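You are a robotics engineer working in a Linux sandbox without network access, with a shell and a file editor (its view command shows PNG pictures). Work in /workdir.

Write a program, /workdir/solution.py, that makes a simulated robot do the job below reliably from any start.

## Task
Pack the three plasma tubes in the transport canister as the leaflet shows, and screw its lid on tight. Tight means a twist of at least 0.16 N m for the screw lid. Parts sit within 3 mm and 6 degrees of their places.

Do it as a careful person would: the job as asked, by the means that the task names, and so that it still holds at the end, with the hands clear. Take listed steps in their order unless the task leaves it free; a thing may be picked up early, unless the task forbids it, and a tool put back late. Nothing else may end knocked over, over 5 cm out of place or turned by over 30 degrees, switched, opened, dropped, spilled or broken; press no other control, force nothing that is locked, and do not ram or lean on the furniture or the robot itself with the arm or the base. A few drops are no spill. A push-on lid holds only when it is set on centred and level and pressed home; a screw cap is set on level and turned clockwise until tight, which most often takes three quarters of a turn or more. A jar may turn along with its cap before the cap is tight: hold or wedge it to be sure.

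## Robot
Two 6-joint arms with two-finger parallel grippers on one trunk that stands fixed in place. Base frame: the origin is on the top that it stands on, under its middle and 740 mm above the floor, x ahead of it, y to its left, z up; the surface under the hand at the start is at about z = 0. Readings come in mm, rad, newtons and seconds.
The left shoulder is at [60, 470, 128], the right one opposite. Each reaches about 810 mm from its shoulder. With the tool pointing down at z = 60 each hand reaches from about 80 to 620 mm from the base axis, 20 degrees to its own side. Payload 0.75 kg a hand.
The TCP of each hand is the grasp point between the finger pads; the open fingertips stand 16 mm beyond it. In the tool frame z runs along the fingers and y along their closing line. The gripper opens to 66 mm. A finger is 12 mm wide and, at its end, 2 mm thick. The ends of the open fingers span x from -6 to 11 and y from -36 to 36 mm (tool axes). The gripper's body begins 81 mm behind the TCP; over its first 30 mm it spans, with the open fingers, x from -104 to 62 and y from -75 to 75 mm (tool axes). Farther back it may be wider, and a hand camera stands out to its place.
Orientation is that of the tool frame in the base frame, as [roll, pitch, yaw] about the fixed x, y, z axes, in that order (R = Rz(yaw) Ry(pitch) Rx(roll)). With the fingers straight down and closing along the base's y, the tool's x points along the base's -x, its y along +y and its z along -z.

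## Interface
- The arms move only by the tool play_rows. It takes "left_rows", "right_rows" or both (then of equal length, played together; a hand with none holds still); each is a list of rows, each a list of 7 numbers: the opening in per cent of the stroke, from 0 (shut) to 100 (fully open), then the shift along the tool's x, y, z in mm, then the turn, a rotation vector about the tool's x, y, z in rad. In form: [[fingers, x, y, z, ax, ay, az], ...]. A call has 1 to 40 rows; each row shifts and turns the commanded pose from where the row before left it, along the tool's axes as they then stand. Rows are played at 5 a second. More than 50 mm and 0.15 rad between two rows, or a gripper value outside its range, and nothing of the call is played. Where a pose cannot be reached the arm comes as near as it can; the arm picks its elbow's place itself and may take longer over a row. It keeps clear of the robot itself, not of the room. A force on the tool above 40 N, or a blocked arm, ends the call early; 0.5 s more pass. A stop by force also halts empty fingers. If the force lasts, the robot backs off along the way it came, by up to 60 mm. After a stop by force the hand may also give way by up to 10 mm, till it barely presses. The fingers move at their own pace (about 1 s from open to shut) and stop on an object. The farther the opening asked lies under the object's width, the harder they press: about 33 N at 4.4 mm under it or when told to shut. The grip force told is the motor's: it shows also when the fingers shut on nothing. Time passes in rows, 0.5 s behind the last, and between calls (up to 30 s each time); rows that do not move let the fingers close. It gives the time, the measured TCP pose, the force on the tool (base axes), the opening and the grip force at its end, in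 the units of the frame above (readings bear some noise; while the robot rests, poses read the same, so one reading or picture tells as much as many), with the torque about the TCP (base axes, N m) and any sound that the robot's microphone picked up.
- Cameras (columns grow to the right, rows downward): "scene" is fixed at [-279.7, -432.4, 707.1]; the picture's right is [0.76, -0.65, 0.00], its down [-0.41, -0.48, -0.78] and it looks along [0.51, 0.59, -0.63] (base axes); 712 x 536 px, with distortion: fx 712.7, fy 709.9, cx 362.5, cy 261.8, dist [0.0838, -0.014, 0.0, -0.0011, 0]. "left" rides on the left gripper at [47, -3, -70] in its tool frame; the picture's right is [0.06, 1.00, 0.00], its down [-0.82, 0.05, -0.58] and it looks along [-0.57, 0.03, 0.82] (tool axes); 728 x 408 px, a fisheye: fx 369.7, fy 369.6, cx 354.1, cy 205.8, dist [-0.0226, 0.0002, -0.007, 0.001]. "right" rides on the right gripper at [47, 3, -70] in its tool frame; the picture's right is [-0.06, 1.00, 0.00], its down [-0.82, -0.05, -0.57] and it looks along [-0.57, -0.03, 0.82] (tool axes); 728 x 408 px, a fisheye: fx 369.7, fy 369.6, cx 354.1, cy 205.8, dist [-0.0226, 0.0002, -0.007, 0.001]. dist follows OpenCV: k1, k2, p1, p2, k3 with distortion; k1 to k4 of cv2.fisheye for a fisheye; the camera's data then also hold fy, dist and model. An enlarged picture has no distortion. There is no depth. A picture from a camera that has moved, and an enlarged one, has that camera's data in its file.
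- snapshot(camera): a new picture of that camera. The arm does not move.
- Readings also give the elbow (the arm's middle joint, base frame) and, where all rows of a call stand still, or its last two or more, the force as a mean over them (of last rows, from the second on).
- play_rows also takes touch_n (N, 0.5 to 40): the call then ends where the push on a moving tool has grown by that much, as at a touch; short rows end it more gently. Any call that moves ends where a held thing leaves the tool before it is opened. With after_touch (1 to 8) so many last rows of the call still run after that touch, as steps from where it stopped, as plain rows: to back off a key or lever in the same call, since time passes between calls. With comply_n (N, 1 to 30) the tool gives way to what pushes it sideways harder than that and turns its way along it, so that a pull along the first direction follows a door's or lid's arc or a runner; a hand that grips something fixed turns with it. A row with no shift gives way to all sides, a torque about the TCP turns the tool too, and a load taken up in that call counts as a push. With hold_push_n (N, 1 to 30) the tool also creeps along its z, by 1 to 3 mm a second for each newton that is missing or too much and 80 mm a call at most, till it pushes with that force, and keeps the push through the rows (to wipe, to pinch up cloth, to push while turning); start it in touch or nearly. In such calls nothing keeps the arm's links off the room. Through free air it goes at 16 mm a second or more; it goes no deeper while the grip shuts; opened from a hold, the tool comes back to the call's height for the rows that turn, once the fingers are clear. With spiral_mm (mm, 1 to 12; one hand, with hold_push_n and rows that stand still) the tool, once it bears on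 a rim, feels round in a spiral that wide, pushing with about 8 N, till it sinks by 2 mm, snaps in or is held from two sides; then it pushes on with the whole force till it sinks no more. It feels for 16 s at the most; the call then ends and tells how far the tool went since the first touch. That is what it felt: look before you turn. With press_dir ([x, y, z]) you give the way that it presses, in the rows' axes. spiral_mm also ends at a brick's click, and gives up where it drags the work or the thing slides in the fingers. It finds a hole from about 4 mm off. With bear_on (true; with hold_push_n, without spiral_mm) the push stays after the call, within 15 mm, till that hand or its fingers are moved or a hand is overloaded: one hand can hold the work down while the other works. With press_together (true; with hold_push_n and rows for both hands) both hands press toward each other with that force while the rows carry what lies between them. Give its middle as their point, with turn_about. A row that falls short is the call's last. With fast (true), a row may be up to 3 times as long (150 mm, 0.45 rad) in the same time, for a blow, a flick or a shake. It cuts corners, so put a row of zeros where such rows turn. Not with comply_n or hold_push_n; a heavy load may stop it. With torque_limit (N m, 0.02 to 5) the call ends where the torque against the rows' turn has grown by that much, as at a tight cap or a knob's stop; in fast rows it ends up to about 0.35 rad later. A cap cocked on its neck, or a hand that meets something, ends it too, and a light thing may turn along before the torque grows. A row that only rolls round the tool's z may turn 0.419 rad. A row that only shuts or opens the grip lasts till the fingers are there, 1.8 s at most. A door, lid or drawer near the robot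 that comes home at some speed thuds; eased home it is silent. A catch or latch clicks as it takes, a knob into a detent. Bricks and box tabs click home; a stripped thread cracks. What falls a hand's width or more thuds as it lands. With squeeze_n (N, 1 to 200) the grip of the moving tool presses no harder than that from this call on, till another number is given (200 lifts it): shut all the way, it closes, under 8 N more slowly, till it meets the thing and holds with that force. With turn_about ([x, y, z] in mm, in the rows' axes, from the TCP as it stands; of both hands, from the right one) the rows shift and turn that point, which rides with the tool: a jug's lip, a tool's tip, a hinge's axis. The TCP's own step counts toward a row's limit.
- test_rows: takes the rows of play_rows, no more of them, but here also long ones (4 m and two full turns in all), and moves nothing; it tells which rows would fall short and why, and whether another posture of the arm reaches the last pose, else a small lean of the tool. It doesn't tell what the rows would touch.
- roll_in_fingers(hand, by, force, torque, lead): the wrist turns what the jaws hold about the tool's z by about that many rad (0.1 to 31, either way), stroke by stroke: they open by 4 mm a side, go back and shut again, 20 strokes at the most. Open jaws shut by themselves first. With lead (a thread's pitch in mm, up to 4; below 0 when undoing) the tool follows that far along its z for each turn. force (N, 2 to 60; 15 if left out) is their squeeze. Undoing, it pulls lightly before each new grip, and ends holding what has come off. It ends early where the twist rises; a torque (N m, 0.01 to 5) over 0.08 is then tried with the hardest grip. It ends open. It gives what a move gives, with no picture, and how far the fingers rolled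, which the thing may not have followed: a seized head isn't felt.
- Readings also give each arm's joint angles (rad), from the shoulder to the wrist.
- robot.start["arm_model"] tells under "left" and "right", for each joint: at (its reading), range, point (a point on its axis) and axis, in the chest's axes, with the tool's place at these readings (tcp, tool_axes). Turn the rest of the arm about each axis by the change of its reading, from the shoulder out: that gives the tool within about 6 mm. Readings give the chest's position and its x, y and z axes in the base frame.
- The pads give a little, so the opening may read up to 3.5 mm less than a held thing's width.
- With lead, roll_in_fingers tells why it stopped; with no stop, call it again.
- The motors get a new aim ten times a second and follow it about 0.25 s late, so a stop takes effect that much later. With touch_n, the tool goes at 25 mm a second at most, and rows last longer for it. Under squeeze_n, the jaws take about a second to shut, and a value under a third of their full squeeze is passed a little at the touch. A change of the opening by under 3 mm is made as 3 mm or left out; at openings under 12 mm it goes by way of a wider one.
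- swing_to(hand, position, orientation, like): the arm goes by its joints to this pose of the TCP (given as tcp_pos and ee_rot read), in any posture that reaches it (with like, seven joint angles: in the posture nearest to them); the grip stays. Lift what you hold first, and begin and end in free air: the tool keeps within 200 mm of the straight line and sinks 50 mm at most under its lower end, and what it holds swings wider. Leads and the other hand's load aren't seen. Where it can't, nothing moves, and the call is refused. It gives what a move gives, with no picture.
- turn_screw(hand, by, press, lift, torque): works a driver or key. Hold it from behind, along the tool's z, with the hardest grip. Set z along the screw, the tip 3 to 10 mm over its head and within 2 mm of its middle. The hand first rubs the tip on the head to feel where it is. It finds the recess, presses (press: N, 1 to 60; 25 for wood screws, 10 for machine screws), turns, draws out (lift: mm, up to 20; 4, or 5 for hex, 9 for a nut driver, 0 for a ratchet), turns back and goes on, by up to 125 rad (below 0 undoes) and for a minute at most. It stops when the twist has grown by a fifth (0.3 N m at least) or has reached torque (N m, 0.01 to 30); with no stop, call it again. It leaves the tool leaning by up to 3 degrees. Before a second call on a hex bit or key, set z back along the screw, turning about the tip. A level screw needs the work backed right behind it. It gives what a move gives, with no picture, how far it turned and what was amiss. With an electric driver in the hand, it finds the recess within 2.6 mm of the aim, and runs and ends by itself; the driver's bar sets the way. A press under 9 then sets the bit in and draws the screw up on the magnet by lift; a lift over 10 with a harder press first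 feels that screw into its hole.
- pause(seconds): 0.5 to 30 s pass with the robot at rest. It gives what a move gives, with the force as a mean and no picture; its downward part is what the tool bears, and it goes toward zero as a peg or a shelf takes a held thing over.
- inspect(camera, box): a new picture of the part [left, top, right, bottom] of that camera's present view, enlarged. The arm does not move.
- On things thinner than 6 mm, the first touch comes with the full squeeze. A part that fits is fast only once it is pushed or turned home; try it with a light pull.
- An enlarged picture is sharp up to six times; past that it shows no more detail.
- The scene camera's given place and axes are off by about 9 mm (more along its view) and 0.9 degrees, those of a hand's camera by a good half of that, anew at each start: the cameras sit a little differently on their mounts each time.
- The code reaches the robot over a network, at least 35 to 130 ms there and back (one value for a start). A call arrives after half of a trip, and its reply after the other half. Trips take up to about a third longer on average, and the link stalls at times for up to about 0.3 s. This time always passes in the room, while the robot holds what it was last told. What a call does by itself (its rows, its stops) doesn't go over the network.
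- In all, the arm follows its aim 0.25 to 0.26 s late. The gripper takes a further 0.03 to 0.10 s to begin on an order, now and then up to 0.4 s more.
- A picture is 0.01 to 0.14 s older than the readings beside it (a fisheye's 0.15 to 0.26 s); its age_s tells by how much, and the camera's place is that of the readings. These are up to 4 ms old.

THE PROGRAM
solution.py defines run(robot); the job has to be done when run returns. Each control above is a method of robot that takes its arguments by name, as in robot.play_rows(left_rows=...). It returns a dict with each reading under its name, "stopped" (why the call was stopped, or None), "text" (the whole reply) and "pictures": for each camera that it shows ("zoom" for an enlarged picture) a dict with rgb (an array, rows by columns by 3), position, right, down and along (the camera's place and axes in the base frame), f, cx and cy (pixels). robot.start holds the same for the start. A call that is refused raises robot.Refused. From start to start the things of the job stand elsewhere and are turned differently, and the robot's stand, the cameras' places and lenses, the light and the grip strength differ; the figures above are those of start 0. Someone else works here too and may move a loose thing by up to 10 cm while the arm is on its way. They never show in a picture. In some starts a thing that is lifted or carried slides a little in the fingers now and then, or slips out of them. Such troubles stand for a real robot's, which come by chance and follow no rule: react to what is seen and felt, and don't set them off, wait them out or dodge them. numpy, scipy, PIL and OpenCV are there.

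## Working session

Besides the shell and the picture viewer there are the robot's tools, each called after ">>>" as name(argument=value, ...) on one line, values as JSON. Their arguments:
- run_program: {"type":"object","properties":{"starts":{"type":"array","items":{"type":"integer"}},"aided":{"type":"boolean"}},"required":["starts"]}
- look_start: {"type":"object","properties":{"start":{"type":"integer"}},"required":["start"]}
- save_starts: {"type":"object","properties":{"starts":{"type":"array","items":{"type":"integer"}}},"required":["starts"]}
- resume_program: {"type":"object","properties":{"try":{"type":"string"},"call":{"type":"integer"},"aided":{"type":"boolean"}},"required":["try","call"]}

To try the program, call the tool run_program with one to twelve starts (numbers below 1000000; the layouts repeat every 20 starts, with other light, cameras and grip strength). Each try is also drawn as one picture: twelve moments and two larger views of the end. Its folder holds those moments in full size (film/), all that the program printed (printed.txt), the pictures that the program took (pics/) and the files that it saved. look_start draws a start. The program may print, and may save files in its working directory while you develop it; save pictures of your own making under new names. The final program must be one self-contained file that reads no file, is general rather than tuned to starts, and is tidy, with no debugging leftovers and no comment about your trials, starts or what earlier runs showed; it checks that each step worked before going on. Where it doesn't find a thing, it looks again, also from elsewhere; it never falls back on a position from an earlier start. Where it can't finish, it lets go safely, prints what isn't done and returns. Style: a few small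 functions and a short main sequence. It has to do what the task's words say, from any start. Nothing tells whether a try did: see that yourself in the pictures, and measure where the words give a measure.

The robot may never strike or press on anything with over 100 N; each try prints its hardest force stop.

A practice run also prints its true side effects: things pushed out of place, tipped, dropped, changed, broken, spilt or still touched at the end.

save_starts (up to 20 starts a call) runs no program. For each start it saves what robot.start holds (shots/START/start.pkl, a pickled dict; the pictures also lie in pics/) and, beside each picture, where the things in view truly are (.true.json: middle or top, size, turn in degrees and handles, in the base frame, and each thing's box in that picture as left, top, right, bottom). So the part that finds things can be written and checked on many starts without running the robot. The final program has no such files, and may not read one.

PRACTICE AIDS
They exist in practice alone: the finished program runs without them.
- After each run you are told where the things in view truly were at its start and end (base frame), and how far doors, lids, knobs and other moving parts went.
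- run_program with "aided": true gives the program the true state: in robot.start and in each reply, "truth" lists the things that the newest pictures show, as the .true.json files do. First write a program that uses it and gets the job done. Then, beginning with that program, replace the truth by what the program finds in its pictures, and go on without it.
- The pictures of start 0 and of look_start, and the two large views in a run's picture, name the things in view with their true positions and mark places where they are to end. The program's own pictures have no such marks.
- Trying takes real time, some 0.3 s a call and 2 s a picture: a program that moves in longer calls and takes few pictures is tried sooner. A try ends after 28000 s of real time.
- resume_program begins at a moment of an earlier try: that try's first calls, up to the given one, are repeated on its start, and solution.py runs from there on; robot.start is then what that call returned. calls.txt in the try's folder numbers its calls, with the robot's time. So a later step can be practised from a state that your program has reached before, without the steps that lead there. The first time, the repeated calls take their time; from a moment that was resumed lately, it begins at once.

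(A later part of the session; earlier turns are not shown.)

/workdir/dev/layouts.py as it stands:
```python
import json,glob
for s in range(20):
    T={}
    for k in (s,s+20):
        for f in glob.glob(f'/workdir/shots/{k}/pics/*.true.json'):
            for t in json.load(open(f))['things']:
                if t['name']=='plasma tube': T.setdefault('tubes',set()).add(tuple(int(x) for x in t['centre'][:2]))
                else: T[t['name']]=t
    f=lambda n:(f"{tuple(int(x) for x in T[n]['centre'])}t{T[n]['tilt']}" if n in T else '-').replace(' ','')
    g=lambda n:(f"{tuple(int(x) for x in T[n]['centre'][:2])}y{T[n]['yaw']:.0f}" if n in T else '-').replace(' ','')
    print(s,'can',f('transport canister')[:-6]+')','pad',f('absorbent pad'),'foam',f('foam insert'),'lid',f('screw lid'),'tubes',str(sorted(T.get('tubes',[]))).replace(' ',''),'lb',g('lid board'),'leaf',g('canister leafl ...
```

```bash
cd /workdir && cat dev/p1_geometry.py dev/p2_edges.py dev/p3_parts.py
```

```text
"""Pack pad, foam insert and three plasma tubes in the canister and screw its lid on.

Lengths are in mm, angles in rad. A pose is a 4 x 4 matrix in the base frame. Every part is
a cylinder whose outline is fitted to the edges in the pictures of the hand cameras.
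"""
from collections import namedtuple
from functools import partial

import cv2
import numpy as np
from numpy.linalg import inv, norm
from scipy.optimize import least_squares
from scipy.spatial.transform import Rotation

X, Y, Z = np.eye(3)
DEG = np.pi / 180


class Failed(Exception):
    """A step could not be done."""


# ---------------------------------------------------------------- geometry

def unit(v):
    return v / np.maximum(norm(v, axis=-1, keepdims=True), 1e-12)


def angle(a, b):
    return np.arccos(np.clip(unit(a) @ unit(b), -1, 1))


def turn(vector):
    """Rotation matrix of a rotation vector."""
    return cv2.Rodrigues(np.array(vector, float))[0]


def turn_of(matrix):
    return Rotation.from_matrix(matrix).as_rotvec()


def turn_onto(a, b):
    """The smallest rotation that takes direction a to direction b."""
    return turn(unit(np.cross(a, b + 1e-7 * np.array([1, 2, 3]))) * angle(a, b))


def pose(place=(0, 0, 0), axes=np.eye(3)):
    matrix = np.eye(4)
    matrix[:3, :3], matrix[:3, 3] = axes, place
    return matrix


def apply(frame, points):
    return np.asarray(points, float) @ frame[:3, :3].T + frame[:3, 3]


def shifted(frame, shift):
    return pose(frame[:3, 3] + shift, frame[:3, :3])


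def downward(yaw, pitch=0.0):
    """Axes of a tool that points down; pitch swings its fingers toward its camera's side."""
    return turn(Z * yaw) @ np.diag([-1.0, 1, -1]) @ turn(Y * pitch)


def nudged(frame, x):
    """A pose shifted by x[:3] and turned by x[3:] degrees, in its own axes."""
    return frame @ pose(x[:3], turn(x[3:] * DEG))


def around(angles):
    """Directions in the x-y plane."""
    return np.stack([np.cos(angles), np.sin(angles), np.zeros_like(angles)], -1)


# ---------------------------------------------------------------- arm model

SIDES = {"left": -1, "right": 1}
UPPER_ARM, FOREARM, HAND, ELBOW_BEND = 305.9, 300.0, 199.75, 0.196
JOINT_LOW = np.array([-3.0, -1.7, 0.3, -2.9, 0.3, -2.95])
JOINT_HIGH = np.array([3.0, 1.15, 2.85, 2.9, 2.12, 2.95])
FLANGE = np.array([[0, 0, 1.0], [0, 1, 0], [-1, 0, 0]])


def shoulder(side):
    return np.array([60, -470 * side, 128.0])


def tool_pose(side, q):
    """Forward kinematics of the six joints."""
    waist = turn(Z * side * q[0])
    fore = waist @ turn(Y * (q[1] + q[2] - np.pi / 2))
    axes = fore @ turn(X * side * q[3]) @ turn(Y * q[4]) @ turn(X * side * q[5]) @ FLANGE
    upper = waist @ turn(Y * (q[1] + ELBOW_BEND))
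    return pose(shoulder(side) + UPPER_ARM * upper[:, 2] + FOREARM * fore[:, 0] + HAND * axes[:, 2], axes)


def joints_for(side, frame, bend=1):
    """Inverse kinematics, with the elbow up and the wrist bent down (1) or up (-1)."""
    wrist = frame[:3, 3] - HAND * frame[:3, 2] - shoulder(side)
    heading, out, span = np.arctan2(wrist[1], wrist[0]), np.hypot(*wrist[:2]), norm(wrist)
    cosine = (UPPER_ARM ** 2 + span ** 2 - FOREARM ** 2) / (2 * UPPER_ARM * span)
    lean = np.arctan2(out, wrist[2]) - np.arccos(np.clip(cosine, -1, 1))
    dip = np.arctan2(UPPER_ARM * np.cos(lean) - wrist[2], out - UPPER_ARM * np.sin(lean))
    m = (turn(Z * heading) @ turn(Y * dip)).T @ frame[:3, :3] @ FLANGE.T
    return np.array([side * heading, lean - ELBOW_BEND, dip + np.pi / 2 - lean + ELBOW_BEND,
                     side * np.arctan2(bend * m[1, 0], -bend * m[2, 0]), bend * np.arccos(np.clip(m[0, 0], -1, 1)),
                     side * np.arctan2(bend * m[0, 1], bend * m[0, 2])])


def camera_mount(side):
    """The hand camera's given pose in the tool frame."""
    along = unit(np.array([-0.574, -0.034 * side, 0.818]))
    down = unit(np.cross(along, [-0.0596 * side, 0.9982, 0]))
    return pose([47.2, 2.9 * side, -69.7 + 0.25 * side], np.c_[np.cross(down, along), down, along])


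# ---------------------------------------------------------------- edge fitting

BRIGHT = np.array([1, 1, 1]) / 3          # tints: weights on the logarithms of red, green, blue
DARK = -BRIGHT
YELLOW = np.array([-1.2, 2.2, -1.0])
ORANGE = np.array([1.0, -0.6, -0.4])
PURPLE = np.array([0.6, -1.2, 0.6])
TAN = np.array([1.0, 0, -1.0])
ANY = np.zeros(3)                         # an edge between any two colours

Edges = namedtuple("Edges", "points normals tints")
Fit = namedtuple("Fit", "pose share visible")


class View:
    """An undistorted picture, the camera's pose, and the pixels that the hand hides."""

    def __init__(self, picture, camera):
        self.rgb = cv2.GaussianBlur(picture["rgb"].astype(np.float32), (0, 0), 1.0)
        self.f, self.middle = picture["f"], np.array([picture["cx"], picture["cy"]])
        self.eye, self.axes = camera[:3, 3], camera[:3, :3]
        self.size = np.array(self.rgb.shape[1::-1])
        self.hidden = np.zeros(self.rgb.shape[:2], np.uint8)

    def project(self, points):
        p = (points - self.eye) @ self.axes
        return p[..., :2] / np.maximum(p[..., 2:], 1.0) * self.f + self.middle

    def ray(self, pixel):
        pixel = (np.asarray(pixel, float) - self.middle) / self.f
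        return unit(np.concatenate([pixel, np.ones_like(pixel[..., :1])], -1) @ self.axes.T)

    def scale(self, point):
        """Pixels to the mm near a point."""
        return self.f / max((point - self.eye) @ self.axes[:, 2], 20.0)

    def hide(self, points, grow=4):
        hull = cv2.convexHull(np.clip(self.project(points), -2e4, 2e4).astype(np.int32))
        cv2.fillConvexPoly(self.hidden, hull, 1)
        cv2.polylines(self.hidden, [hull], True, 1, 2 * grow)

    def shows(self, pixels):
        inside = np.all((pixels > 2) & (pixels < self.size - 3), -1)
        u, v = np.moveaxis(np.clip(pixels, 0, self.size - 1).astype(int), -1, 0)
        return inside & (self.hidden[v, u] == 0)

    def colours(self, pixels):
        """Colours at an n x m array of pixels."""
        return cv2.remap(self.rgb, pixels.astype(np.float32), None, cv2.INTER_LINEAR,
                         borderMode=cv2.BORDER_REPLICATE)

    def tint_at(self, points, tint):
        """A tint's strength at an n x m array of points; not a number where they are hidden."""
        pixels = self.project(points)
        return np.where(self.shows(pixels), shades(self.colours(pixels)) @ tint, np.nan)


def shades(rgb):
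    return np.log(rgb + 12)


def edges(eye, points, tangents, inward, tint):
    """Edge points with the outward normals of their planes of sight; the tint lies inward."""
    normals = unit(np.cross(points - eye, tangents))
    normals *= -np.sign(np.sum(normals * inward, -1, keepdims=True))
    return Edges(points, normals, np.tile(tint, (len(points), 1)))


def joined(*lists):
    return Edges(*map(np.vstack, zip(*lists)))


def only(model, keep):
    return Edges(*(values[keep] for values in model))


def line(eye, a, b, inward, tint, count):
    return edges(eye, np.linspace(a, b, count), b - a, inward, tint)


def circle(eye, centre, radius, tint, count):
    out = around(np.arange(count) * 2 * np.pi / count)
    return edges(eye, centre + radius * out, np.cross(Z, out), -out, tint)


def near_side(eye, model):
    """Which points on a cylinder round the z axis have their wall turned toward the eye."""
    return np.sum((eye - model.points)[:, :2] * model.points[:, :2], 1) > 0


def surface(profile, count=72):
    """Points on the solid of revolution of a list of (radius, height)."""
    out = around(np.arange(count) * 2 * np.pi / count)
    return np.vstack([radius * out + height * Z for radius, height in profile])


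def outline(eye, profile, tint, count):
    """Evenly spaced points on the silhouette of a convex solid of revolution."""
    points = surface(profile)
    middle = points.mean(0)
    seen = (points - eye) @ turn_onto(Z, middle - eye)
    flat = seen[:, :2] / np.maximum(seen[:, 2:], 1.0)
    hull = cv2.convexHull(flat.astype(np.float32), returnPoints=False)[:, 0]
    hull = np.r_[hull, hull[0]]
    along = np.r_[0, np.cumsum(norm(np.diff(flat[hull], axis=0), axis=1))] + 1e-9 * np.arange(len(hull))
    index = np.interp((np.arange(count) + 0.5) / count * along[-1], along, np.arange(len(hull)))
    first, second = points[hull[index.astype(int)]], points[hull[index.astype(int) + 1]]
    samples = first + index[:, None] % 1 * (second - first)
    return edges(eye, samples, second - first, middle - samples, tint)


def search(view, model, reach):
    """For each edge point, how far along its normal its tint falls off most, in pixels."""
    pixels, across = view.project(model.points), unit((model.normals @ view.axes)[:, :2])
    steps = np.arange(-np.ceil(reach) - 4, np.ceil(reach) + 4.1, 0.5)
    track = pixels[:, None] + across[:, None] * steps[:, None]
    rgb = view.colours(track)
    change, steps = shades(rgb[:, :-8]) - shades(rgb[:, 8:]), steps[4:-4]
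    fall = np.where(model.tints.any(1)[:, None], np.einsum("nmc,nc->nm", change, model.tints),
                    np.abs(change).mean(-1)) * view.shows(track[:, 4:-4])
    best = np.argmax(fall * np.exp(-0.5 * (steps / reach) ** 2), 1)
    slope = norm(rgb[:, 2:-6] - rgb[:, 6:-2], axis=-1)
    weight = slope ** 4 * (np.abs(steps - steps[best, None]) <= 2) + 1e-9
    clear = fall[np.arange(len(best)), best] > 0.05
    return weight @ steps / weight.sum(1), across, clear & view.shows(pixels)


def fit(view, model, guess, shift, tilt, spin=10.0):
    """Adjust a pose, known to so many mm and degrees, till the edges model(eye) lie on the picture's.

    Gives it with the share of the visible edge points that match and the share that is visible.
    """
    spread, x = np.array([shift, shift, shift, tilt, tilt, spin], float), np.zeros(6)
    reach = np.clip(shift * view.scale(guess[:3, 3]), 3, 40)
    for width in np.r_[np.geomspace(reach, 2.5, int(2 + 2 * np.log2(reach))), 2.5]:
        frame = nudged(guess, x)
        local = model(apply(inv(frame), view.eye))
        placed = Edges(apply(frame, local.points), local.normals @ frame[:3, :3].T, local.tints)
        miss, across, good = search(view, placed, width)
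        pixels, step = view.project(placed.points), np.zeros(6)
        slopes = np.array([np.sum((view.project(apply(nudged(guess, x + dx), local.points)) - pixels) * across, 1)
                           for dx in 0.01 * np.eye(6)]).T / 0.01
        for tolerance in (width, width / 2, width / 3, width / 3):
            weight = good / (1 + ((miss - slopes @ step) / tolerance) ** 2) ** 2 / (1 + width / 3) ** 2
            step = np.linalg.solve(slopes.T * weight @ slopes + np.diag(spread ** -2),
                                   slopes.T @ (weight * miss) - x / spread ** 2)
        x = x + step
    matched, visible = good / (1 + ((miss - slopes @ step) / 1.5) ** 4), view.shows(pixels)
    return Fit(nudged(guess, x), matched.sum() / max(visible.sum(), 1), visible.mean())


def best_shift(view, model, guess, shifts, width):
    """The guess, shifted to where the model's tints fall off most over so many pixels."""
    local = model(apply(inv(guess), view.eye))
    across = unit((local.normals @ guess[:3, :3].T @ view.axes)[:, :2])
    pixels = view.project(apply(guess, local.points) + shifts[:, None])
    inner, outer = (shades(view.colours(pixels + side * width * across)) for side in (-1, 1))
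    falls = np.tanh(2 * np.sum((inner - outer) * local.tints, -1)) * view.shows(pixels)
    return shifted(guess, shifts[np.argmax(falls.mean(1))])


# ---------------------------------------------------------------- the parts

class Part(namedtuple("Part", "name radius half profile tint levels details")):
    """A round part. Its origin is its middle, and its z axis points to the end that belongs on top."""

    def edges(self, eye):
        return joined(outline(eye, self.profile, self.tint, 90), *self.details(eye))

    def hull(self, frame):
        return apply(frame, surface([(self.radius, -self.half), (self.radius, self.half)], 24))

    def foot(self, frame):
        """The height of its lowest point."""
        return self.hull(frame)[:, 2].min()


def rounded(radius, top, bevel):
    return [(radius - bevel * (1 - np.cos(a)), top - bevel * (1 - np.sin(a))) for a in np.linspace(0, np.pi / 2, 4)]


def canister_details(eye):
    return [circle(eye, 30 * Z, 23.5, DARK, 70)]


def pad_details(eye):
    shoulder_line = circle(eye, 6.5 * np.sign(eye[2]) * Z, 22.45, ANY, 50)
    return [only(shoulder_line, near_side(eye, shoulder_line))]


def foam_details(eye):
    return [circle(eye, (hole - 0.5 * Z) * [1, 1, np.sign(eye[2])], 6.75, DARK, 16) for hole in HOLES
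            if abs(eye[2]) - 25 > 0.2 * norm(eye)]


def tube_details(eye, low):
    body = outline(eye, [(6.5, 23)] + [(r, -z) for r, z in rounded(6.5, 40.5, 6.5)], ANY, 90)
    return [only(body, (body.points[:, 2] > low) & (body.points[:, 2] < 14))]


def lid_details(eye):
    return [circle(eye, -28.5 * Z, 27.2, DARK, 40)] if eye[2] < -60 else []


HOLES = 12 * around(np.arange(3) * 2 * np.pi / 3) + 25 * Z
CAP = [(7, 23.5), (7.8, 24.5)] + rounded(7.8, 40.5, 2)
CANISTER = Part("canister", 26.5, 31, [(26.5, -31), (26.5, 31)], ANY, (), canister_details)
PAD = Part("pad", 22.5, 8, [(21, -8), (22.45, -6.5), (22.45, 6.5), (21, 8)], YELLOW, np.arange(0.2, 0.9, 0.1), pad_details)
FOAM = Part("foam insert", 22.5, 25, [(22.45, -25), (22.45, 25)], DARK, -np.arange(3.2, 4.9, 0.1), foam_details)
TUBE = Part("tube", 8, 40.5, CAP, PURPLE, (0.2, 0.35, 0.5), partial(tube_details, low=-10))
LID = Part("lid", 30, 29.5, [(29.7, -29.5), (30, -29)] + rounded(30, 29.5, 3.5), ORANGE, (0.3, 0.45, 0.6, 0.8), lid_details)
BARE_TUBE = TUBE._replace(details=partial(tube_details, low=-41))
```

```bash
cd /workdir && cat dev/p4_find.py dev/p5_arm.py dev/t_base.py
```

```text
# ---------------------------------------------------------------- finding parts in a picture

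def directions(count):
    """Evenly spread directions, from straight up to straight down."""
    height = np.linspace(1, -1, count)
    return around(np.arange(count) * 2.39996) * np.sqrt(1 - height ** 2)[:, None] + np.outer(height, Z)


AXES = directions(700)


def blobs(view, part):
    """Outlines of the patches that have a part's tint, for several thresholds."""
    level = shades(view.rgb) @ part.tint
    for threshold in part.levels:
        mask = ((level > threshold) & (view.hidden == 0)).astype(np.uint8)
        mask = cv2.morphologyEx(mask, cv2.MORPH_OPEN, np.ones((3, 3), np.uint8))
        for contour in cv2.findContours(mask, cv2.RETR_LIST, cv2.CHAIN_APPROX_NONE)[0]:
            if cv2.contourArea(contour, oriented=True) < -60:
                yield contour[:, 0].astype(float)


def solids(view, contour, profile):
    """For each of AXES, the place where a solid of revolution best fills an outline, and the misfit."""
    out = around(np.arange(36) * np.pi / 18)[:, :2]
    rim = contour[np.argmax(contour @ out.T, 0)] + 0.5 * out
    free = view.shows(rim + 3 * out)
    rim, out = rim[free], out[free]
    normals = unit(np.cross(view.ray(rim + out @ [[0, 1], [-1, 0]]), view.ray(rim)))
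    cosine = normals @ AXES.T
    extent = np.max([r * np.sqrt(1.000001 - cosine ** 2) + z * cosine for r, z in profile], 0)
    places = np.linalg.lstsq(normals, -extent, rcond=None)[0] if free.sum() >= 20 else np.zeros((3, len(AXES)))
    return view.eye + places.T, np.sqrt(np.sum((normals @ places + extent) ** 2, 0) / 36) + 0.1 * np.sum(~free)


def table_map(view, height, tint, step):
    """A tint as seen from above on a level plane: the plane's points and the tint's strength at them."""
    x, y = np.mgrid[-70:370:step, -480:480:step]
    points = np.stack([x, y, np.full(x.shape, height)], -1)
    return points, view.tint_at(points, tint)


def rim_guesses(view):
    """Where a bright ring of the canister's size lies at its height."""
    points, bright = table_map(view, 62.0, BRIGHT, 1.0)
    score = 0
    for out in around(np.arange(24) * np.pi / 12)[:, :2]:
        inner, ring, outer = (np.roll(bright, -np.rint(r * out).astype(int), (0, 1)) for r in (20.5, 25, 29.5))
        score += np.nan_to_num(np.tanh(4 * (ring - inner)) + np.tanh(4 * (ring - np.maximum(inner, outer))) / 2) / 36
    peaks = (score > 0.4) & (score == cv2.dilate(score, np.ones((31, 31))))
    return [(1 - s, pose(p - 31 * Z)) for s, p in zip(score[peaks], points[peaks])]


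def blob_guesses(view, part):
    """For each patch of the part's tint, the poses that explain it best, with unlike axes."""
    guesses = []
    for contour in blobs(view, part):
        places, misfit = solids(view, contour, part.profile)
        feet = places[:, 2] - part.half * np.abs(AXES[:, 2]) - part.radius * norm(AXES[:, :2], axis=1)
        misfit += np.abs(feet - np.clip(feet, 0, 10)) / 40
        for _ in range(4):
            best = np.argmin(misfit)
            guesses.append((misfit[best], pose(places[best], turn_onto(Z, AXES[best]))))
            misfit[np.abs(AXES @ AXES[best]) > 0.97] = np.inf
    return guesses


def guesses_of(view, part):
    """Likely poses of a part on the table, the best first."""
    guesses = rim_guesses(view) if part is CANISTER else blob_guesses(view, part)
    return [(m,frame) for m, frame in sorted(guesses, key=lambda guess: guess[0])
            if m < 2.5 and -50 < frame[0, 3] < 350 and abs(frame[1, 3]) < 470]


def spun(view, foam):
    """The foam's pose, turned about its axis till its holes lie on the dark spots."""
    face = [1, 1, np.sign(apply(inv(foam), view.eye)[2])]
    spots = (HOLES[:, None] + 4 * around(np.arange(8) * np.pi / 4)) * face
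    frames = [foam @ pose(axes=turn(Z * a * DEG)) for a in range(0, 120, 4)]
    return max(frames, key=lambda frame: np.nansum(view.tint_at(apply(frame, spots), DARK) + 5))


def openness(view, lid):
    """How much darker than its rim the lid's end toward the camera is."""
    end = np.sign(apply(inv(lid), view.eye)[2]) * LID.half * Z
    rings = np.array([r * around(np.arange(40) * np.pi / 20) + end for r in (25, 28.6)])
    inside, rim = view.tint_at(apply(lid, rings), DARK)
    return np.nanmedian(inside - rim)


def refine(view, part, guess, shift, tilt):
    """Fit a part's outline and then its details."""
    if part is FOAM:
        bare = partial(outline, profile=part.profile, tint=part.tint, count=90)
        guess, shift, tilt = spun(view, fit(view, bare, guess, shift, tilt).pose), 2, 3
    return fit(view, part.edges, guess, shift, tilt)


# ---------------------------------------------------------------- arms

STROKE = 66.0
TIP = 16.0                                 # the fingertips' place along the tool's z
PAD_X = 3.5                                # the middle of the finger pads along the tool's x


def finger_corners(gap, side):
    """The tip's near, far and outer corner and a point on the inner and the outer edge."""
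    corners = np.array([[9, -0.1, TIP], [-0.9, -0.1, TIP], [9.1, 1.45, TIP], [-10.3, 2.5, -10], [14, 13.8, -10]])
    return (corners + Y * gap / 2) * [1, side, 1]


def finger_edges(eye, gap):
    lists = []
    for side in (1, -1):
        near, far, outer, inner_edge, outer_edge = finger_corners(gap, side)
        lists += [line(eye, 0.85 * near + 0.15 * far, 0.9 * far + 0.1 * near, side * Y, DARK, 10),
                  line(eye, 0.95 * far + 0.05 * inner_edge, inner_edge, side * Y, DARK, 12),
                  line(eye, 0.95 * outer + 0.05 * outer_edge, outer_edge, -side * Y - X, DARK, 12)]
    return joined(*lists)


def finger_hull(gap, side):
    near, far, outer, inner_edge, outer_edge = finger_corners(gap, side)
    return np.array([near, far, outer, far + 2.6 * (inner_edge - far), outer + 2.4 * (outer_edge - outer)])


class Arm:
    """One arm, with what has been learnt about its joint offsets, friction and camera."""

    def __init__(self, robot, name):
        self.robot, self.name, self.side = robot, name, SIDES[name]
        self.offsets = np.zeros(6)
        self.mount = camera_mount(self.side)
        self.lead = 1e-3 * np.array([[-5.0, -28, -9, -3, -5, -4], [5, 0, 8, 3, 5, 4]])
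        self.opening = STROKE
        self.note(robot.start)
        self.aim = self.q.copy()

    def note(self, reply):
        axes = Rotation.from_euler("xyz", reply[self.name + "_ee_rot"]).as_matrix()
        self.bend = 1 if reply[self.name + "_joint angles"][5] > 0 else -1
        self.q = joints_for(self.side, pose(reply[self.name + "_tcp_pos"], axes), self.bend)
        self.gap = reply[self.name + "_finger_gap"]
        self.reply = reply

    def pose(self):
        return tool_pose(self.side, self.q + self.offsets)

    def joints(self, frame):
        return joints_for(self.side, frame, self.bend) - self.offsets

    def reaches(self, frame, margin=0.0):
        q = self.joints(frame)
        return bool(np.all((q > JOINT_LOW + margin) & (q < JOINT_HIGH - margin)))

    # ---- moving

    def play(self, rows, **options):
        """Play rows; gives the reason if they were stopped."""
        rows = [[100 * self.opening / STROKE, *map(float, row)] for row in rows]
        for first in range(0, len(rows), 40):
            self.note(self.robot.play_rows(**{self.name + "_rows": rows[first:first + 40]}, **options))
            if self.reply["stopped"]:
                self.aim = self.q.copy()
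                return self.reply["stopped"]
        return None

    def rows_to(self, aim):
        """Rows that take the commanded joints to these values."""
        change = inv(tool_pose(self.side, self.aim)) @ tool_pose(self.side, aim)
        count = int(max(norm(change[:3, 3]) / 45, norm(turn_of(change[:3, :3])) / 0.14)) + 1
        frames = [tool_pose(self.side, q) for q in np.linspace(self.aim, aim, count + 1)]
        self.aim = aim
        steps = [inv(a) @ b for a, b in zip(frames, frames[1:])]
        return [[*step[:3, 3], *turn_of(step[:3, :3])] for step in steps]

    def drive(self, path, free=True, **options):
        """Go through joint values, leading each joint's command by what its friction takes."""
        rows, last, way = [], self.q.copy(), np.zeros(6, int)
        for q in path:
            moving = np.abs(q - last) > 0.001
            way = np.where(moving, np.sign(q - last), way).astype(int)
            last = np.where(moving, q, last)
            rows += self.rows_to(np.where(moving, q + np.where(way > 0, self.lead[1], self.lead[0]), self.aim))
        stopped = self.play(rows + [np.zeros(6)], **options)
        if free and not stopped:
            for joint in np.flatnonzero(way):
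                end = int(way[joint] > 0)
                change = 0.6 * np.clip(self.aim[joint] - self.q[joint] - self.lead[end, joint], -0.03, 0.03)
                self.lead[end, joint] += change
                self.lead[1 - end, joint] += 0.5 * change * (joint != 1)
        return stopped

    def between(self, start, goal, step=25.0):
        """Poses along a straight line, with the wrist rolling the way that its range allows."""
        rolls = [self.side * self.joints(frame)[5] for frame in (start, goal)]
        a, b = (frame[:3, :3] @ turn(-Z * roll) for frame, roll in zip((start, goal), rolls))
        swing, shift = turn_of(a.T @ b), goal[:3, 3] - start[:3, 3]
        count = int(max(norm(shift) / step, norm(turn_of(start[:3, :3].T @ goal[:3, :3])) / 0.11,
                        abs(rolls[1] - rolls[0]) / 0.13)) + 1
        return [pose(start[:3, 3] + t * shift, a @ turn(t * swing) @ turn(Z * (rolls[0] + t * (rolls[1] - rolls[0]))))
                for t in np.arange(1, count + 1) / count]

    def move(self, goal, step=25.0, **options):
        return self.drive([self.joints(frame) for frame in self.between(self.pose(), goal, step)], **options)

    def settle(self, goal, tolerance=0.7):
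        """Move to a pose and correct what the soft joints leave."""
        for _ in range(4):
            self.move(goal)
            if norm((self.pose() - goal)[:3, 3] * [1, 1, 0.6]) < tolerance:
                break

    def grip(self, opening, **options):
        self.opening = float(np.clip(opening, 0, STROKE))
        self.play([np.zeros(6)], **options)

    # ---- looking

    def picture(self, centre, radius):
        """An enlarged picture of a ball given in the tool frame."""
        lens = self.robot.start["pictures"][self.name]
        p = apply(inv(self.mount), centre)
        u, v = np.array([lens["cx"], lens["cy"]]) + lens["f"] * angle(p, Z) * unit(p[:2])
        half = max(lens["f"] * np.arctan(radius / norm(p)), 55)
        height, width = lens["rgb"].shape[:2]
        u, v = np.clip(u, 0, width), np.clip(v, 0, height)
        tall = max(min(0.6 * half, v, height - v), 16)
        box = [max(u - half, 0), max(v - tall, 0), min(u + half, width), min(v + tall, height)]
        return self.robot.inspect(camera=self.name, box=[int(b) for b in box])["pictures"]["zoom"]

    def look(self, centre, radius):
        """A view of a ball given in the base frame."""
        picture = self.picture(apply(inv(self.pose()), centre), radius)
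        view = View(picture, self.pose() @ self.mount)
        for side in (1, -1):
            view.hide(apply(self.pose(), finger_hull(self.gap, side)))
        return view

    def find_mount(self):
        """Find where the camera sits from where it sees the open fingers."""
        given = camera_mount(self.side)
        view = View(self.picture(np.array([0, 0, 12.0]), 52), given)
        model = partial(finger_edges, gap=self.gap)
        shifts = np.mgrid[-11:11.1, -11:11.1, -18:18.1:2].reshape(3, -1).T @ view.axes.T
        found = fit(view, model, best_shift(view, model, pose(), shifts, 5), 2, 0.1, 0.3)
        self.mount = inv(found.pose) @ given
        return found.share > 0.7


def calibrate(arm, sightings):
    def misfit(x):
        hand = nudged(pose(Z * TIP), np.r_[0, 0, 0, x[9:]]) @ pose(-Z * TIP)
        seen = np.array([tool_pose(arm.side, q + x[:6] * DEG) @ hand @ held for q, held in sightings])
        return np.r_[x[:6] / [1, 0.7, 0.7, 3, 2.5, 1.5], (x[8] - 31) / 3, x[9:] / 0.4,
                     (seen[:, :3, 3] - x[6:9]).ravel() / 0.4, seen[:, :2, 2].ravel() / (0.2 * DEG)]
    first = tool_pose(arm.side, sightings[0][0]) @ sightings[0][1]
    r = least_squares(misfit, np.r_[np.zeros(6), first[:3, 3], 0, 0, 0]); x=r.x
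    arm.offsets = x[:6] * DEG
    arm.mount = nudged(pose(Z * TIP), np.r_[0, 0, 0, x[9:]]) @ pose(-Z * TIP) @ arm.mount
    say('calib', x, np.abs(r.fun[10:]).max())
    return pose(x[6:9])

def tc(name, near=None): return np.array(truth(name, near)['centre'])
def coarse(arm, part, guess, rad, hide=(), model=None, rng=16):
    v = arm.look(guess[:3, 3], rad)
    for h in hide: v.hide(h)
    model = model or part.edges
    g = best_shift(v, model, guess, np.mgrid[-rng:rng+.1:1.5, -rng:rng+.1:1.5, -6:6.1:3].reshape(3, -1).T, 6)
    f = fit(v, model, g, 3, 4)
    say(part.name, fp(f.pose), f.share, f.visible)
    return v, f
def holding(part, depth):
    return pose([PAD_X, 0, TIP - depth + part.half], np.diag([-1., 1, -1]))
def spin_of(v, g):
    sp = np.arange(0, 120, 3) * DEG
    s = [np.nanmean(v.tint_at(apply(nudged(g, np.r_[0,0,0,0,0,a/DEG]), HOLES[:, None] + around(np.arange(8) * np.pi / 4) * 4), DARK)) for a in sp]
    return g @ pose(axes=turn(Z * sp[np.nanargmax(s)]))
def upto(arm, z):
    p = arm.pose(); arm.move(shifted(p, Z * max(z - p[2, 3], 0)))
def go(arm, g, z=170):
    upto(arm, z); arm.move(shifted(g, Z * max(z - g[2, 3], 0))); arm.move(g)
def rd(arm):
    r = arm.reply; n = arm.name
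    return f"F{r[n+'_ft_force']} T{r[n+'_wrist_torque']} gap {arm.gap} g {r[n+'_grasp_force']} at {np.round(arm.pose()[:3,3],1)}"
def pick(arm, part, name, depth, yaw, squeeze, opening, near=None):
    c = tc(name, near); H = holding(part, depth)
    grasp = lambda P: pose(P[:3, 3], turn_onto(Z, P[:3, 2]) @ turn(Z * yaw)) @ inv(H)
    arm.opening = opening
    go(arm, shifted(grasp(pose(c)), Z * 50))
    v, f = coarse(arm, part, pose(c), max(part.radius, part.half) * 1.3 + 12)
    g = grasp(f.pose)
    arm.settle(g @ pose(-Z * (depth + 8)))
    arm.move(g, step=8); say('at grasp', arm.pose()[:3, 3] - g[:3, 3])
    arm.grip(0, squeeze_n=squeeze); say('gripped', rd(arm))
    arm.move(shifted(arm.pose(), Z * 45), step=10); say('lifted', rd(arm))
    return H
def in_hand(arm, part, H):
    v = arm.look((arm.pose() @ H)[:3, 3], np.hypot(part.radius, part.half) + 6)
    f = fit(v, part.edges, arm.pose() @ H, 3, 5); H2 = inv(arm.pose()) @ f.pose
    say('in hand', fp(H2), 'd', H2[:3, 3] - H[:3, 3], f.share, f.visible)
    return pose(H2[:3, 3], turn_onto(H[:3, 2], H2[:3, 2]) @ H[:3, :3])
def calib(arm):
    c = tc('transport canister'); S = []
    head = np.arctan2(c[1] + 470 * arm.side, c[0] - 60)
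    for yaw, pitch, dist in ((0, -0.3, 110), (0.9, -0.3, 90), (-0.9, -0.3, 90), (0.9*arm.side*-1.6, 0, 80), (0, -0.6, 60)):
        R_ = downward(head + yaw, pitch); g = pose(c + Z * 31 - R_[:, 2] * dist, R_)
        if not arm.reaches(g): say('no reach', yaw, pitch); continue
        arm.move(g); arm.play([np.zeros(6)])
        v, f = coarse(arm, CANISTER, pose(c), 55, rng=22)
        if f.share > 0.7: S.append((arm.q.copy(), inv(arm.pose()) @ f.pose))
    return calibrate(arm, S)

S16={'left': ([[0.06300431549870161, -0.8183558253314922, -0.5712479316151199, 46.45209276373403], [0.9979808740488957, 0.056271681545873115, 0.029456287760040185, -1.2733367342523434], [0.008039357010515108, -0.5719503833393351, 0.8202488206250865, -68.9670705986066], [0.0, 0.0, 0.0, 1.0]], [-2.176035781736944e-07, -0.0018641987533170228, 0.013525174721057147, 0.07298914787135696, -0.0052180897758146135, -0.00837086898266539]), 'right': ([[-0.056546930348915225, -0.8173630077737306, -0.573341223174468, 55.87842595988926], [0.9983884457583915, -0.049048739310740934, -0.02854352024840317, 5.137523369527029], [-0.004791246628900618, -0.5740313011457713, 0.8188193385971253, -73.47570237247544], [0.0, 0.0, 0.0, 1.0]], [-4.750284511098386e-08, 0.0011242834465054208, 0.0030561698772075684, -0.02053384697962204, -0.0037731119660801625, -0.043627542906512794])}

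def resume_arms(robot,S):
    robot.start['pictures']={n:robot.snapshot(camera=n)['pictures'][n] for n in ('left','right')}
    A=[]
    for n in ('left','right'):
        a=Arm(robot,n); a.mount=np.array(S[n][0]); a.offsets=np.array(S[n][1]); A.append(a)
    return A
def ts():
    return ' | '.join(f"{n[-3:]} {truth(n)['centre']} y{truth(n)['yaw']} t{truth(n)['tilt']} {truth(n)['foot_top_z']}" for n in ('screw lid','transport canister'))
```

```bash
cd /workdir && cat dev/debug.py dev/core.py dev/lg.py dev/build.sh tmp/det2.py; python3 dev/layouts.py; cat dev/t_phys.py | head -120
```

```text
# ---- development logging
import pickle, time
np.set_printoptions(precision=3, suppress=True, linewidth=200)
LOG, TEXT, STATE = [], [], {}
def say(*a):
    TEXT.append(f"[{STATE.get('n',0)} p{len(LOG)-1}] " + " ".join(f"{x:.2f}" if isinstance(x, (float, np.floating)) else str(x) for x in a))
class Spy:
    def __init__(s, robot):
        s._r, s.start, s.Refused = robot, robot.start, robot.Refused
        STATE['truth'] = robot.start.get('truth'); STATE['n'] = 0
    def __getattr__(s, name):
        def call(**kw):
            STATE['n'] += 1
            r = getattr(s._r, name)(**kw)
            if r.get('truth') and r.get('pictures'): STATE['truth'] = r['truth']
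            if 'time_s' in r: STATE['read'] = {k: v for k, v in r.items() if k not in ('pictures', 'truth')}
            if r.get('stopped'): say('STOPPED', name, r['stopped'])
            snd = [l for l in r['text'].split('\n') if l.strip() and not l.startswith(('left', 'right', 'time_s', 'chest', 'stop')) and name not in ('inspect', 'snapshot')]
            if snd: say('TEXT', snd)
            if name in ('inspect', 'snapshot'):
                p = dict(list(r['pictures'].values())[0]); p['jpg'] = cv2.imencode('.jpg', p.pop('rgb')[:, :, ::-1], [1, 97, cv2.IMWRITE_JPEG_SAMPLING_FACTOR, cv2.IMWRITE_JPEG_SAMPLING_FACTOR_444])[1].tobytes()
                LOG.append(dict(n=STATE['n'], cam=kw['camera'], pic=p, truth=r.get('truth'), read=STATE.get('read'), fits=[]))
            return r
        return call
_look, _fit = Arm.look, fit
def _look2(self, *a, **k):
    v = _look(self, *a, **k); v.entry = LOG[-1]
    LOG[-1].update(tool=self.pose(), mount=self.mount.copy(), gap=self.gap, q=self.q.copy(), offsets=self.offsets.copy())
    return v
Arm.look = _look2
def fit(view, model, *a, **k):
    r = _fit(view, model, *a, **k)
    getattr(view, 'entry', LOG[-1])['fits'].append((view.project(apply(r.pose, model(apply(inv(r.pose), view.eye)).points)).astype(np.float32), r.share))
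    return r
def fp(T): return f"{np.round(T[:3,3],1)} ax{np.round(T[:3,2],3)}"
def truth(name, near=None):
    T = [t for t in STATE['truth'] if t['name'] == name]
    if not T: T = next((U for U in ([t for t in e['truth'] or [] if t['name'] == name] for e in LOG[::-1]) if U), [])
    if near is not None: T.sort(key=lambda t: np.linalg.norm(np.array(t['centre'][:2]) - near[:2]))
    return T[0] if T else None
MOVES = []
_play = Arm.play
def _play2(self, rows, **k):
    aim = self.aim.copy(); r = _play(self, rows, **k); n = self.name
    MOVES.append(dict(n=STATE['n'], arm=n, aim=aim, q=self.q.copy(), F=self.reply[n+'_ft_force'], T=self.reply[n+'_wrist_torque'], gap=self.gap, opts=k, stopped=r, joints=self.reply[n+'_joint angles'], text=self.reply['text'] if r or k else ''))
    return r
Arm.play = _play2
_run = run
def run(robot):
    try:
        _run(Spy(robot))
    except Exception:
        import traceback; say(traceback.format_exc()); print('CRASH', traceback.format_exc()[-300:])
    pickle.dump(LOG, open('log.pkl', 'wb')); pickle.dump(MOVES, open('moves.pkl', 'wb')); open('say.txt', 'w').write("\n".join(TEXT) + "\n")
# dev: load the library parts into one namespace
import glob,pickle,sys
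sys.path.insert(0,'/workdir/dev')
for f in sorted(glob.glob('/workdir/dev/p[0-9]_*.py')):
    exec(compile(open(f).read(),f,'exec'),globals())
import lg
np.set_printoptions(precision=2, suppress=True, linewidth=200)
def view_of(e,side=None):
    v=View(lg.pic(e),e['tool']@e['mount'])
    for s in (1,-1): v.hide(apply(e['tool'],finger_hull(e['gap'],s)))
    return v
def tr(e,name): return [t for t in e['truth'] if t['name']==name]
def show(v,models,gain=True):
    im=v.rgb[:,:,::-1].copy()
    if gain: im*=np.clip(170/np.percentile(im,90),1,3)
    im=np.clip(im,0,255).astype(np.uint8)
    for m,c in zip(models,[(0,255,0),(0,0,255),(255,0,0),(255,255,0),(0,255,255)]*9):
        for u,w in v.project(m.points if hasattr(m,'points') else m):
            if abs(u)<5000 and abs(w)<5000: cv2.circle(im,(int(u*8),int(w*8)),10,c,-1,cv2.LINE_AA,3)
    return im
import pickle,sys,cv2,numpy as np
sys.path.insert(0,'/workdir/dev')
from sheet import sheet
def load(run):
    L=pickle.load(open(f'/workdir/runs/{run}/log.pkl','rb'))
    return L
def pic(e):
    p=dict(e['pic'])
    if 'jpg' in p: p['rgb']=cv2.imdecode(np.frombuffer(p['jpg'],np.uint8),1)[:,:,::-1]
    return p
def draw(e,fits=True,gain=True):
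    im=pic(e)['rgb'][:,:,::-1].copy()
    if gain:
        g=np.clip(170/np.percentile(im,90),1,3); im=np.clip(im*g,0,255).astype(np.uint8)
    if fits:
        for k,(px,sh) in enumerate(e.get('fits',[])[-fits if fits is not True else 0:]):
            c=(0,255,0) if sh>0.6 else (0,0,255)
            for u,v in px:
                if abs(u)<5000 and abs(v)<5000: cv2.circle(im,(int(u*8),int(v*8)),10,c,-1,cv2.LINE_AA,3)
    return im
if __name__=='__main__':
    L=load(sys.argv[1])
    idx=eval(sys.argv[2]) if len(sys.argv)>2 else range(len(L))
    idx=[i for i in idx if i<len(L)]
    cols=int(sys.argv[3]) if len(sys.argv)>3 else 4
    w=int(sys.argv[4]) if len(sys.argv)>4 else 400
    f=int(sys.argv[5]) if len(sys.argv)>5 else True
    sheet([draw(L[i],f) for i in idx],cols,w,'/workdir/tmp/s.png',[f"{i} n{L[i]['n']} {L[i]['cam'][0]} "+" ".join(f"{s:.2f}" for _,s in L[i]['fits'][-4:]) for i in idx])
#!/bin/bash
# build.sh main.py [final]
cd /workdir
if [ "$2" = final ]; then cat dev/p[0-9]_*.py $1 > solution.py; else cat dev/p[0-9]_*.py $1 dev/debug.py > solution.py; fi
python3 -m py_compile solution.py && wc -l solution.py
exec(open('/workdir/tmp/det.py').read().split("if __name__")[0])
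name=sys.argv[1]; part=NAMES[name]; ims=[];tags=[]
for s,L in runs():
  for e in [e for e in L if e.get('tag')==name]:
    v=view_of(e); t0=time.time(); G=guesses_of(v,part)[:8]
    F=sorted([(refine(v,part,g,3,6),k) for k,(m,g) in enumerate(G)],key=lambda f:-f[0].share)
    if not F: print(s,'none'); continue
    f,k=F[0]; t=e['true']
    alt=[x.share for x,_ in F if abs(x.pose[:3,2]@f.pose[:3,2])<0.98]
    print(s,'k',k,'m %.1f'%G[k][0],'share %.2f vis %.2f'%(f.share,f.visible),'alt %.2f'%max(alt+[0]),'tilt %.0f'%(angle(f.pose[:3,2],Z)/DEG),t['tilt'],np.round(f.pose[:3,3]-t['centre']),'open %.2f'%openness(v,f.pose) if part is LID else '','%.1fs'%(time.time()-t0))
    ims.append(show(v,[apply(f.pose,part.edges(apply(inv(f.pose),v.eye)).points)])); tags.append(str(s))
lg.sheet(ims[:21],7,260,'/workdir/tmp/s.png',tags)
0 can (179,17) pad (112,249,18)t0 foam (262,267,25)t0 lid (245,-232,30)t180 tubes [(110,179),(150,178),(190,177)] lb (142,-187)y-99 leaf (429,-20)y-111
1 can (171,-18) pad (112,268,18)t0 foam (234,326,25)t0 lid (130,-248,41)t4 tubes [(105,199),(145,195),(185,192)] lb (126,-206)y-117 leaf (383,17)y-93
2 can (101,-89) pad (43,230,18)t0 foam (175,271,30)t16 lid (131,-206,34)t10 tubes [(88,131),(88,132),(128,134),(168,136)] lb (51,-278)y-78 leaf (355,-152)y-84
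3 can (117,-16) pad (20,264,18)t0 foam (203,276,30)t16 lid (160,-145,38)t21 tubes [(63,170),(103,170),(143,170)] lb - leaf (399,15)y-106
4 can (138,3) pad (25,285,15)t19 foam (229,280,25)t0 lid (57,-234,41)t8 tubes [(40,155),(80,149),(119,143)] lb (51,-180)y-56 leaf (368,79)y-90
5 can (112,-29) pad (55,135,15)t21 foam (173,279,25)t0 lid (78,-293,37)t17 tubes [(112,108),(151,104),(191,100)] lb (29,-246)y-81 leaf (380,60)y-91
6 can (126,-59) pad (21,148,18)t0 foam (176,287,30)t14 lid (93,-288,37)t16 tubes [(75,129),(76,129),(114,138),(153,148)] lb (146,-245)y-94 leaf (390,-60)y-102
7 can (150,-119) pad (67,121,18)t0 foam (247,203,25)t0 lid (94,-244,35)t12 tubes [(108,73),(148,72),(188,70)] lb (161,-302)y-96 leaf (413,-137)y-104
8 can (162,31) pad (141,259,17)t27 foam (274,290,25)t0 lid (167,-134,30)t90 tubes [(64,152),(103,144),(142,136)] lb (146,-223)y-95 leaf (452,-41)y-77
9 can (193,-27) pad (131,274,16)t25 foam (206,262,32)t23 lid (97,-212,35)t12 tubes [(55,168),(94,159),(133,149)] lb (180,-197)y-118 leaf (411,51)y-80
10 can (184,5) pad (77,278,18)t0 foam (258,293,25)t0 lid (173,-202,36)t13 tubes [(113,170),(153,170),(193,170)] lb (98,-176)y-75 leaf (401,-26)y-96
11 can (88,46) pad (3,279,18)t0 foam (189,349,30)t14 lid (66,-110,41)t4 tubes [(50,220),(90,220),(130,220)] lb - leaf (355,-45)y-84
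12 can (202,-77) pad (63,179,18)t0 foam (255,224,25)t0 lid (171,-190,42)t4 tubes [(110,120),(150,120),(190,119)] lb (186,-225)y-108 leaf (447,-103)y-85
13 can (170,76) pad (165,334,17)t28 foam (242,364,30)t16 lid (142,-159,38)t19 tubes [(163,212),(202,220),(241,227)] lb (203,-122)y-70 leaf -
14 can (146,59) pad (33,186,17)t27 foam (168,372,25)t0 lid (54,-89,37)t16 tubes [(87,193),(127,197),(167,201)] lb - leaf -
15 can (143,-28) pad (67,139,15)t21 foam (229,290,32)t21 lid (247,-176,30)t90 tubes [(128,165),(168,164),(208,162)] lb (151,-171)y-88 leaf (438,-18)y-80
16 can (140,2) pad (85,229,18)t0 foam (269,235,25)t0 lid (89,-220,41)t0 tubes [(95,160),(135,165),(174,171)] lb (114,-198)y-76 leaf (383,-36)y-96
17 can (207,-105) pad (120,122,18)t0 foam (212,204,30)t16 lid (100,-273,37)t16 tubes [(132,53),(172,60),(211,67)] lb (176,-276)y-104 leaf (387,-147)y-87
18 can (146,54) pad (106,338,17)t30 foam (208,324,30)t14 lid (103,-133,41)t6 tubes [(63,220),(103,220),(143,220)] lb - leaf -
19 can (134,26) pad (7,259,16)t25 foam (200,306,25)t0 lid (49,-191,35)t11 tubes [(63,170),(103,170),(143,170)] lb - leaf (370,83)y-95
def calibrate(arm, sightings):
    def misfit(x):
        hand = nudged(pose(Z * TIP), np.r_[0, 0, 0, x[9:]]) @ pose(-Z * TIP)
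        seen = np.array([tool_pose(arm.side, q + x[:6] * DEG) @ hand @ held for q, held in sightings])
        return np.r_[x[:6] / [1, 0.7, 0.7, 3, 2.5, 1.5], (x[8] - 31) / 3, x[9:] / 0.4,
                     (seen[:, :3, 3] - x[6:9]).ravel() / 0.4, seen[:, :2, 2].ravel() / (0.2 * DEG)]
    first = tool_pose(arm.side, sightings[0][0]) @ sightings[0][1]
    r = least_squares(misfit, np.r_[np.zeros(6), first[:3, 3], 0, 0, 0]); x=r.x
    arm.offsets = x[:6] * DEG
    arm.mount = nudged(pose(Z * TIP), np.r_[0, 0, 0, x[9:]]) @ pose(-Z * TIP) @ arm.mount
    say('calib', x, np.abs(r.fun[10:]).max())
    return pose(x[6:9])

def tc(name, near=None): return np.array(truth(name, near)['centre'])
def coarse(arm, part, guess, rad, hide=(), model=None, rng=16):
    v = arm.look(guess[:3, 3], rad)
    for h in hide: v.hide(h)
    model = model or part.edges
    g = best_shift(v, model, guess, np.mgrid[-rng:rng+.1:1.5, -rng:rng+.1:1.5, -6:6.1:3].reshape(3, -1).T, 6)
    f = fit(v, model, g, 3, 4)
    say(part.name, fp(f.pose), f.share, f.visible)
    return v, f
def holding(part, depth):
    return pose([PAD_X, 0, TIP - depth + part.half], np.diag([-1., 1, -1]))
def spin_of(v, g):
    sp = np.arange(0, 120, 3) * DEG
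    s = [np.nanmean(v.tint_at(apply(nudged(g, np.r_[0,0,0,0,0,a/DEG]), HOLES[:, None] + around(np.arange(8) * np.pi / 4) * 4), DARK)) for a in sp]
    return g @ pose(axes=turn(Z * sp[np.nanargmax(s)]))
def upto(arm, z):
    p = arm.pose(); arm.move(shifted(p, Z * max(z - p[2, 3], 0)))
def go(arm, g, z=170):
    upto(arm, z); arm.move(shifted(g, Z * max(z - g[2, 3], 0))); arm.move(g)
def rd(arm):
    r = arm.reply; n = arm.name
    return f"F{r[n+'_ft_force']} T{r[n+'_wrist_torque']} gap {arm.gap} g {r[n+'_grasp_force']} at {np.round(arm.pose()[:3,3],1)}"
def pick(arm, part, name, depth, yaw, squeeze, opening, near=None):
    c = tc(name, near); H = holding(part, depth)
    grasp = lambda P: pose(P[:3, 3], turn_onto(Z, P[:3, 2]) @ turn(Z * yaw)) @ inv(H)
    arm.opening = opening
    go(arm, shifted(grasp(pose(c)), Z * 50))
    v, f = coarse(arm, part, pose(c), max(part.radius, part.half) * 1.3 + 12)
    g = grasp(f.pose)
    arm.settle(g @ pose(-Z * (depth + 8)))
    arm.move(g, step=8); say('at grasp', arm.pose()[:3, 3] - g[:3, 3])
    arm.grip(0, squeeze_n=squeeze); say('gripped', rd(arm))
    arm.move(shifted(arm.pose(), Z * 45), step=10); say('lifted', rd(arm))
    return H
def in_hand(arm, part, H):
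    v = arm.look((arm.pose() @ H)[:3, 3], np.hypot(part.radius, part.half) + 6)
    f = fit(v, part.edges, arm.pose() @ H, 3, 5); H2 = inv(arm.pose()) @ f.pose
    say('in hand', fp(H2), 'd', H2[:3, 3] - H[:3, 3], f.share, f.visible)
    return pose(H2[:3, 3], turn_onto(H[:3, 2], H2[:3, 2]) @ H[:3, :3])
def calib(arm):
    c = tc('transport canister'); S = []
    head = np.arctan2(c[1] + 470 * arm.side, c[0] - 60)
    for yaw, pitch, dist in ((0, -0.3, 110), (0.9, -0.3, 90), (-0.9, -0.3, 90), (0.9*arm.side*-1.6, 0, 80), (0, -0.6, 60)):
        R_ = downward(head + yaw, pitch); g = pose(c + Z * 31 - R_[:, 2] * dist, R_)
        if not arm.reaches(g): say('no reach', yaw, pitch); continue
        arm.move(g); arm.play([np.zeros(6)])
        v, f = coarse(arm, CANISTER, pose(c), 55, rng=22)
        if f.share > 0.7: S.append((arm.q.copy(), inv(arm.pose()) @ f.pose))
    return calibrate(arm, S)

def pack(L, Rr, robot):
    can = calib(L)
    YAW = -60 * DEG
    for part, name, depth, sq, sink in ((PAD, 'absorbent pad', 8, 5, 6.5), (FOAM, 'foam insert', 10, 5, 38)):
        H = pick(L, part, name, depth, YAW, sq, 60)
        at = lambda h: pose(can[:3, 3] + Z * (31 + part.half + h), turn(Z * YAW)) @ inv(H)
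        go(L, at(25) @ pose(Y * 60))
        H = in_hand(L, part, H)
        v, f = coarse(L, CANISTER, can, 55, [part.hull(L.pose() @ H)]); can = pose(f.pose[:3, 3])
        L.move(at(20)); L.settle(at(4)); say('hover', L.pose()[:3, 3] - at(4)[:3, 3], rd(L))
        Rr.look(can[:3, 3] + Z * 31, 70)
        L.move(at(-sink), step=4); say('in', L.pose()[:3, 3] - at(-sink)[:3, 3], rd(L))
        Rr.look(can[:3, 3] + Z * 31, 70)
        L.grip(56); say('open', rd(L))
        L.move(shifted(L.pose(), Z * 50))
        v = L.look(can[:3, 3] + Z * 20, 50)
        say('truth', truth(name), truth('transport canister'))
    foam = spin_of(v, pose(can[:3, 3] + Z * 12))
    top = lambda eye: joined(circle(eye, 25 * Z, 22.45, ANY, 40), *foam_details(eye))
    f = fit(v, top, foam, 3, 3); foam = f.pose; say('foam', fp(foam), f.share)
    for k in range(3):
        T = [t for e in LOG for t in e['truth'] or [] if t['name'] == 'plasma tube' and t['centre'][1] > 100 and e is LOG[0]]
        near = np.array([[95, 160, 0], [135, 165, 0], [174, 171, 0]][k])
        L.opening = 30; go(L, pose(near + Z * 170, downward(YAW))); L.look(near + Z * 50, 60)
        H = pick(L, TUBE, 'plasma tube', 12, YAW, 12, 30, near)
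        hole = apply(foam, HOLES[k]); inward = foam[:3, 3] - hole
        yaw = np.arctan2(inward[1], inward[0]); yaw = (yaw - YAW + np.pi / 2) % np.pi - np.pi / 2 + YAW
        at = lambda h: pose(hole + Z * (40.5 + h), turn(Z * yaw)) @ inv(H)
        go(L, at(40), 190)
        H = in_hand(L, BARE_TUBE, H)
        Rr.look((L.pose() @ H)[:3, 3], 60)
        L.settle(at(4)); say('hover', L.pose()[:3, 3] - at(4)[:3, 3], rd(L))
        Rr.look(can[:3, 3] + Z * 50, 70)
        sink = [30, 38, 42][k]
        L.move(at(-sink), step=4); say('in', L.pose()[:3, 3] - at(-sink)[:3, 3], rd(L))
        L.grip(26); L.move(shifted(L.pose(), Z * 50)); Rr.look(can[:3, 3] + Z * 50, 70)
        L.look(can[:3, 3] + Z * 50, 50)
        say('truth', truth('plasma tube', can[:3, 3]), truth('transport canister'), truth('foam insert'))

def run(robot):
    L=Arm(robot,'left'); Rr=Arm(robot,'right')
    Rr.move(pose([200,-300,230],downward(0)))
    L.move(pose([200,250,230],downward(0)))
    say(L.find_mount(), Rr.find_mount())
    L.look(np.array([150,200,0]),260); Rr.look(np.array([150,-200,0]),260)
    calib(Rr)
    upto(Rr,180); Rr.move(pose([160,-190,180],downward(90*DEG)))
    Rr.move(pose([160,-170,120],downward(90*DEG,-0.6)))
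    pack(L,Rr,robot)
    upto(L,200); L.move(pose([200,250,230],downward(0)))
```

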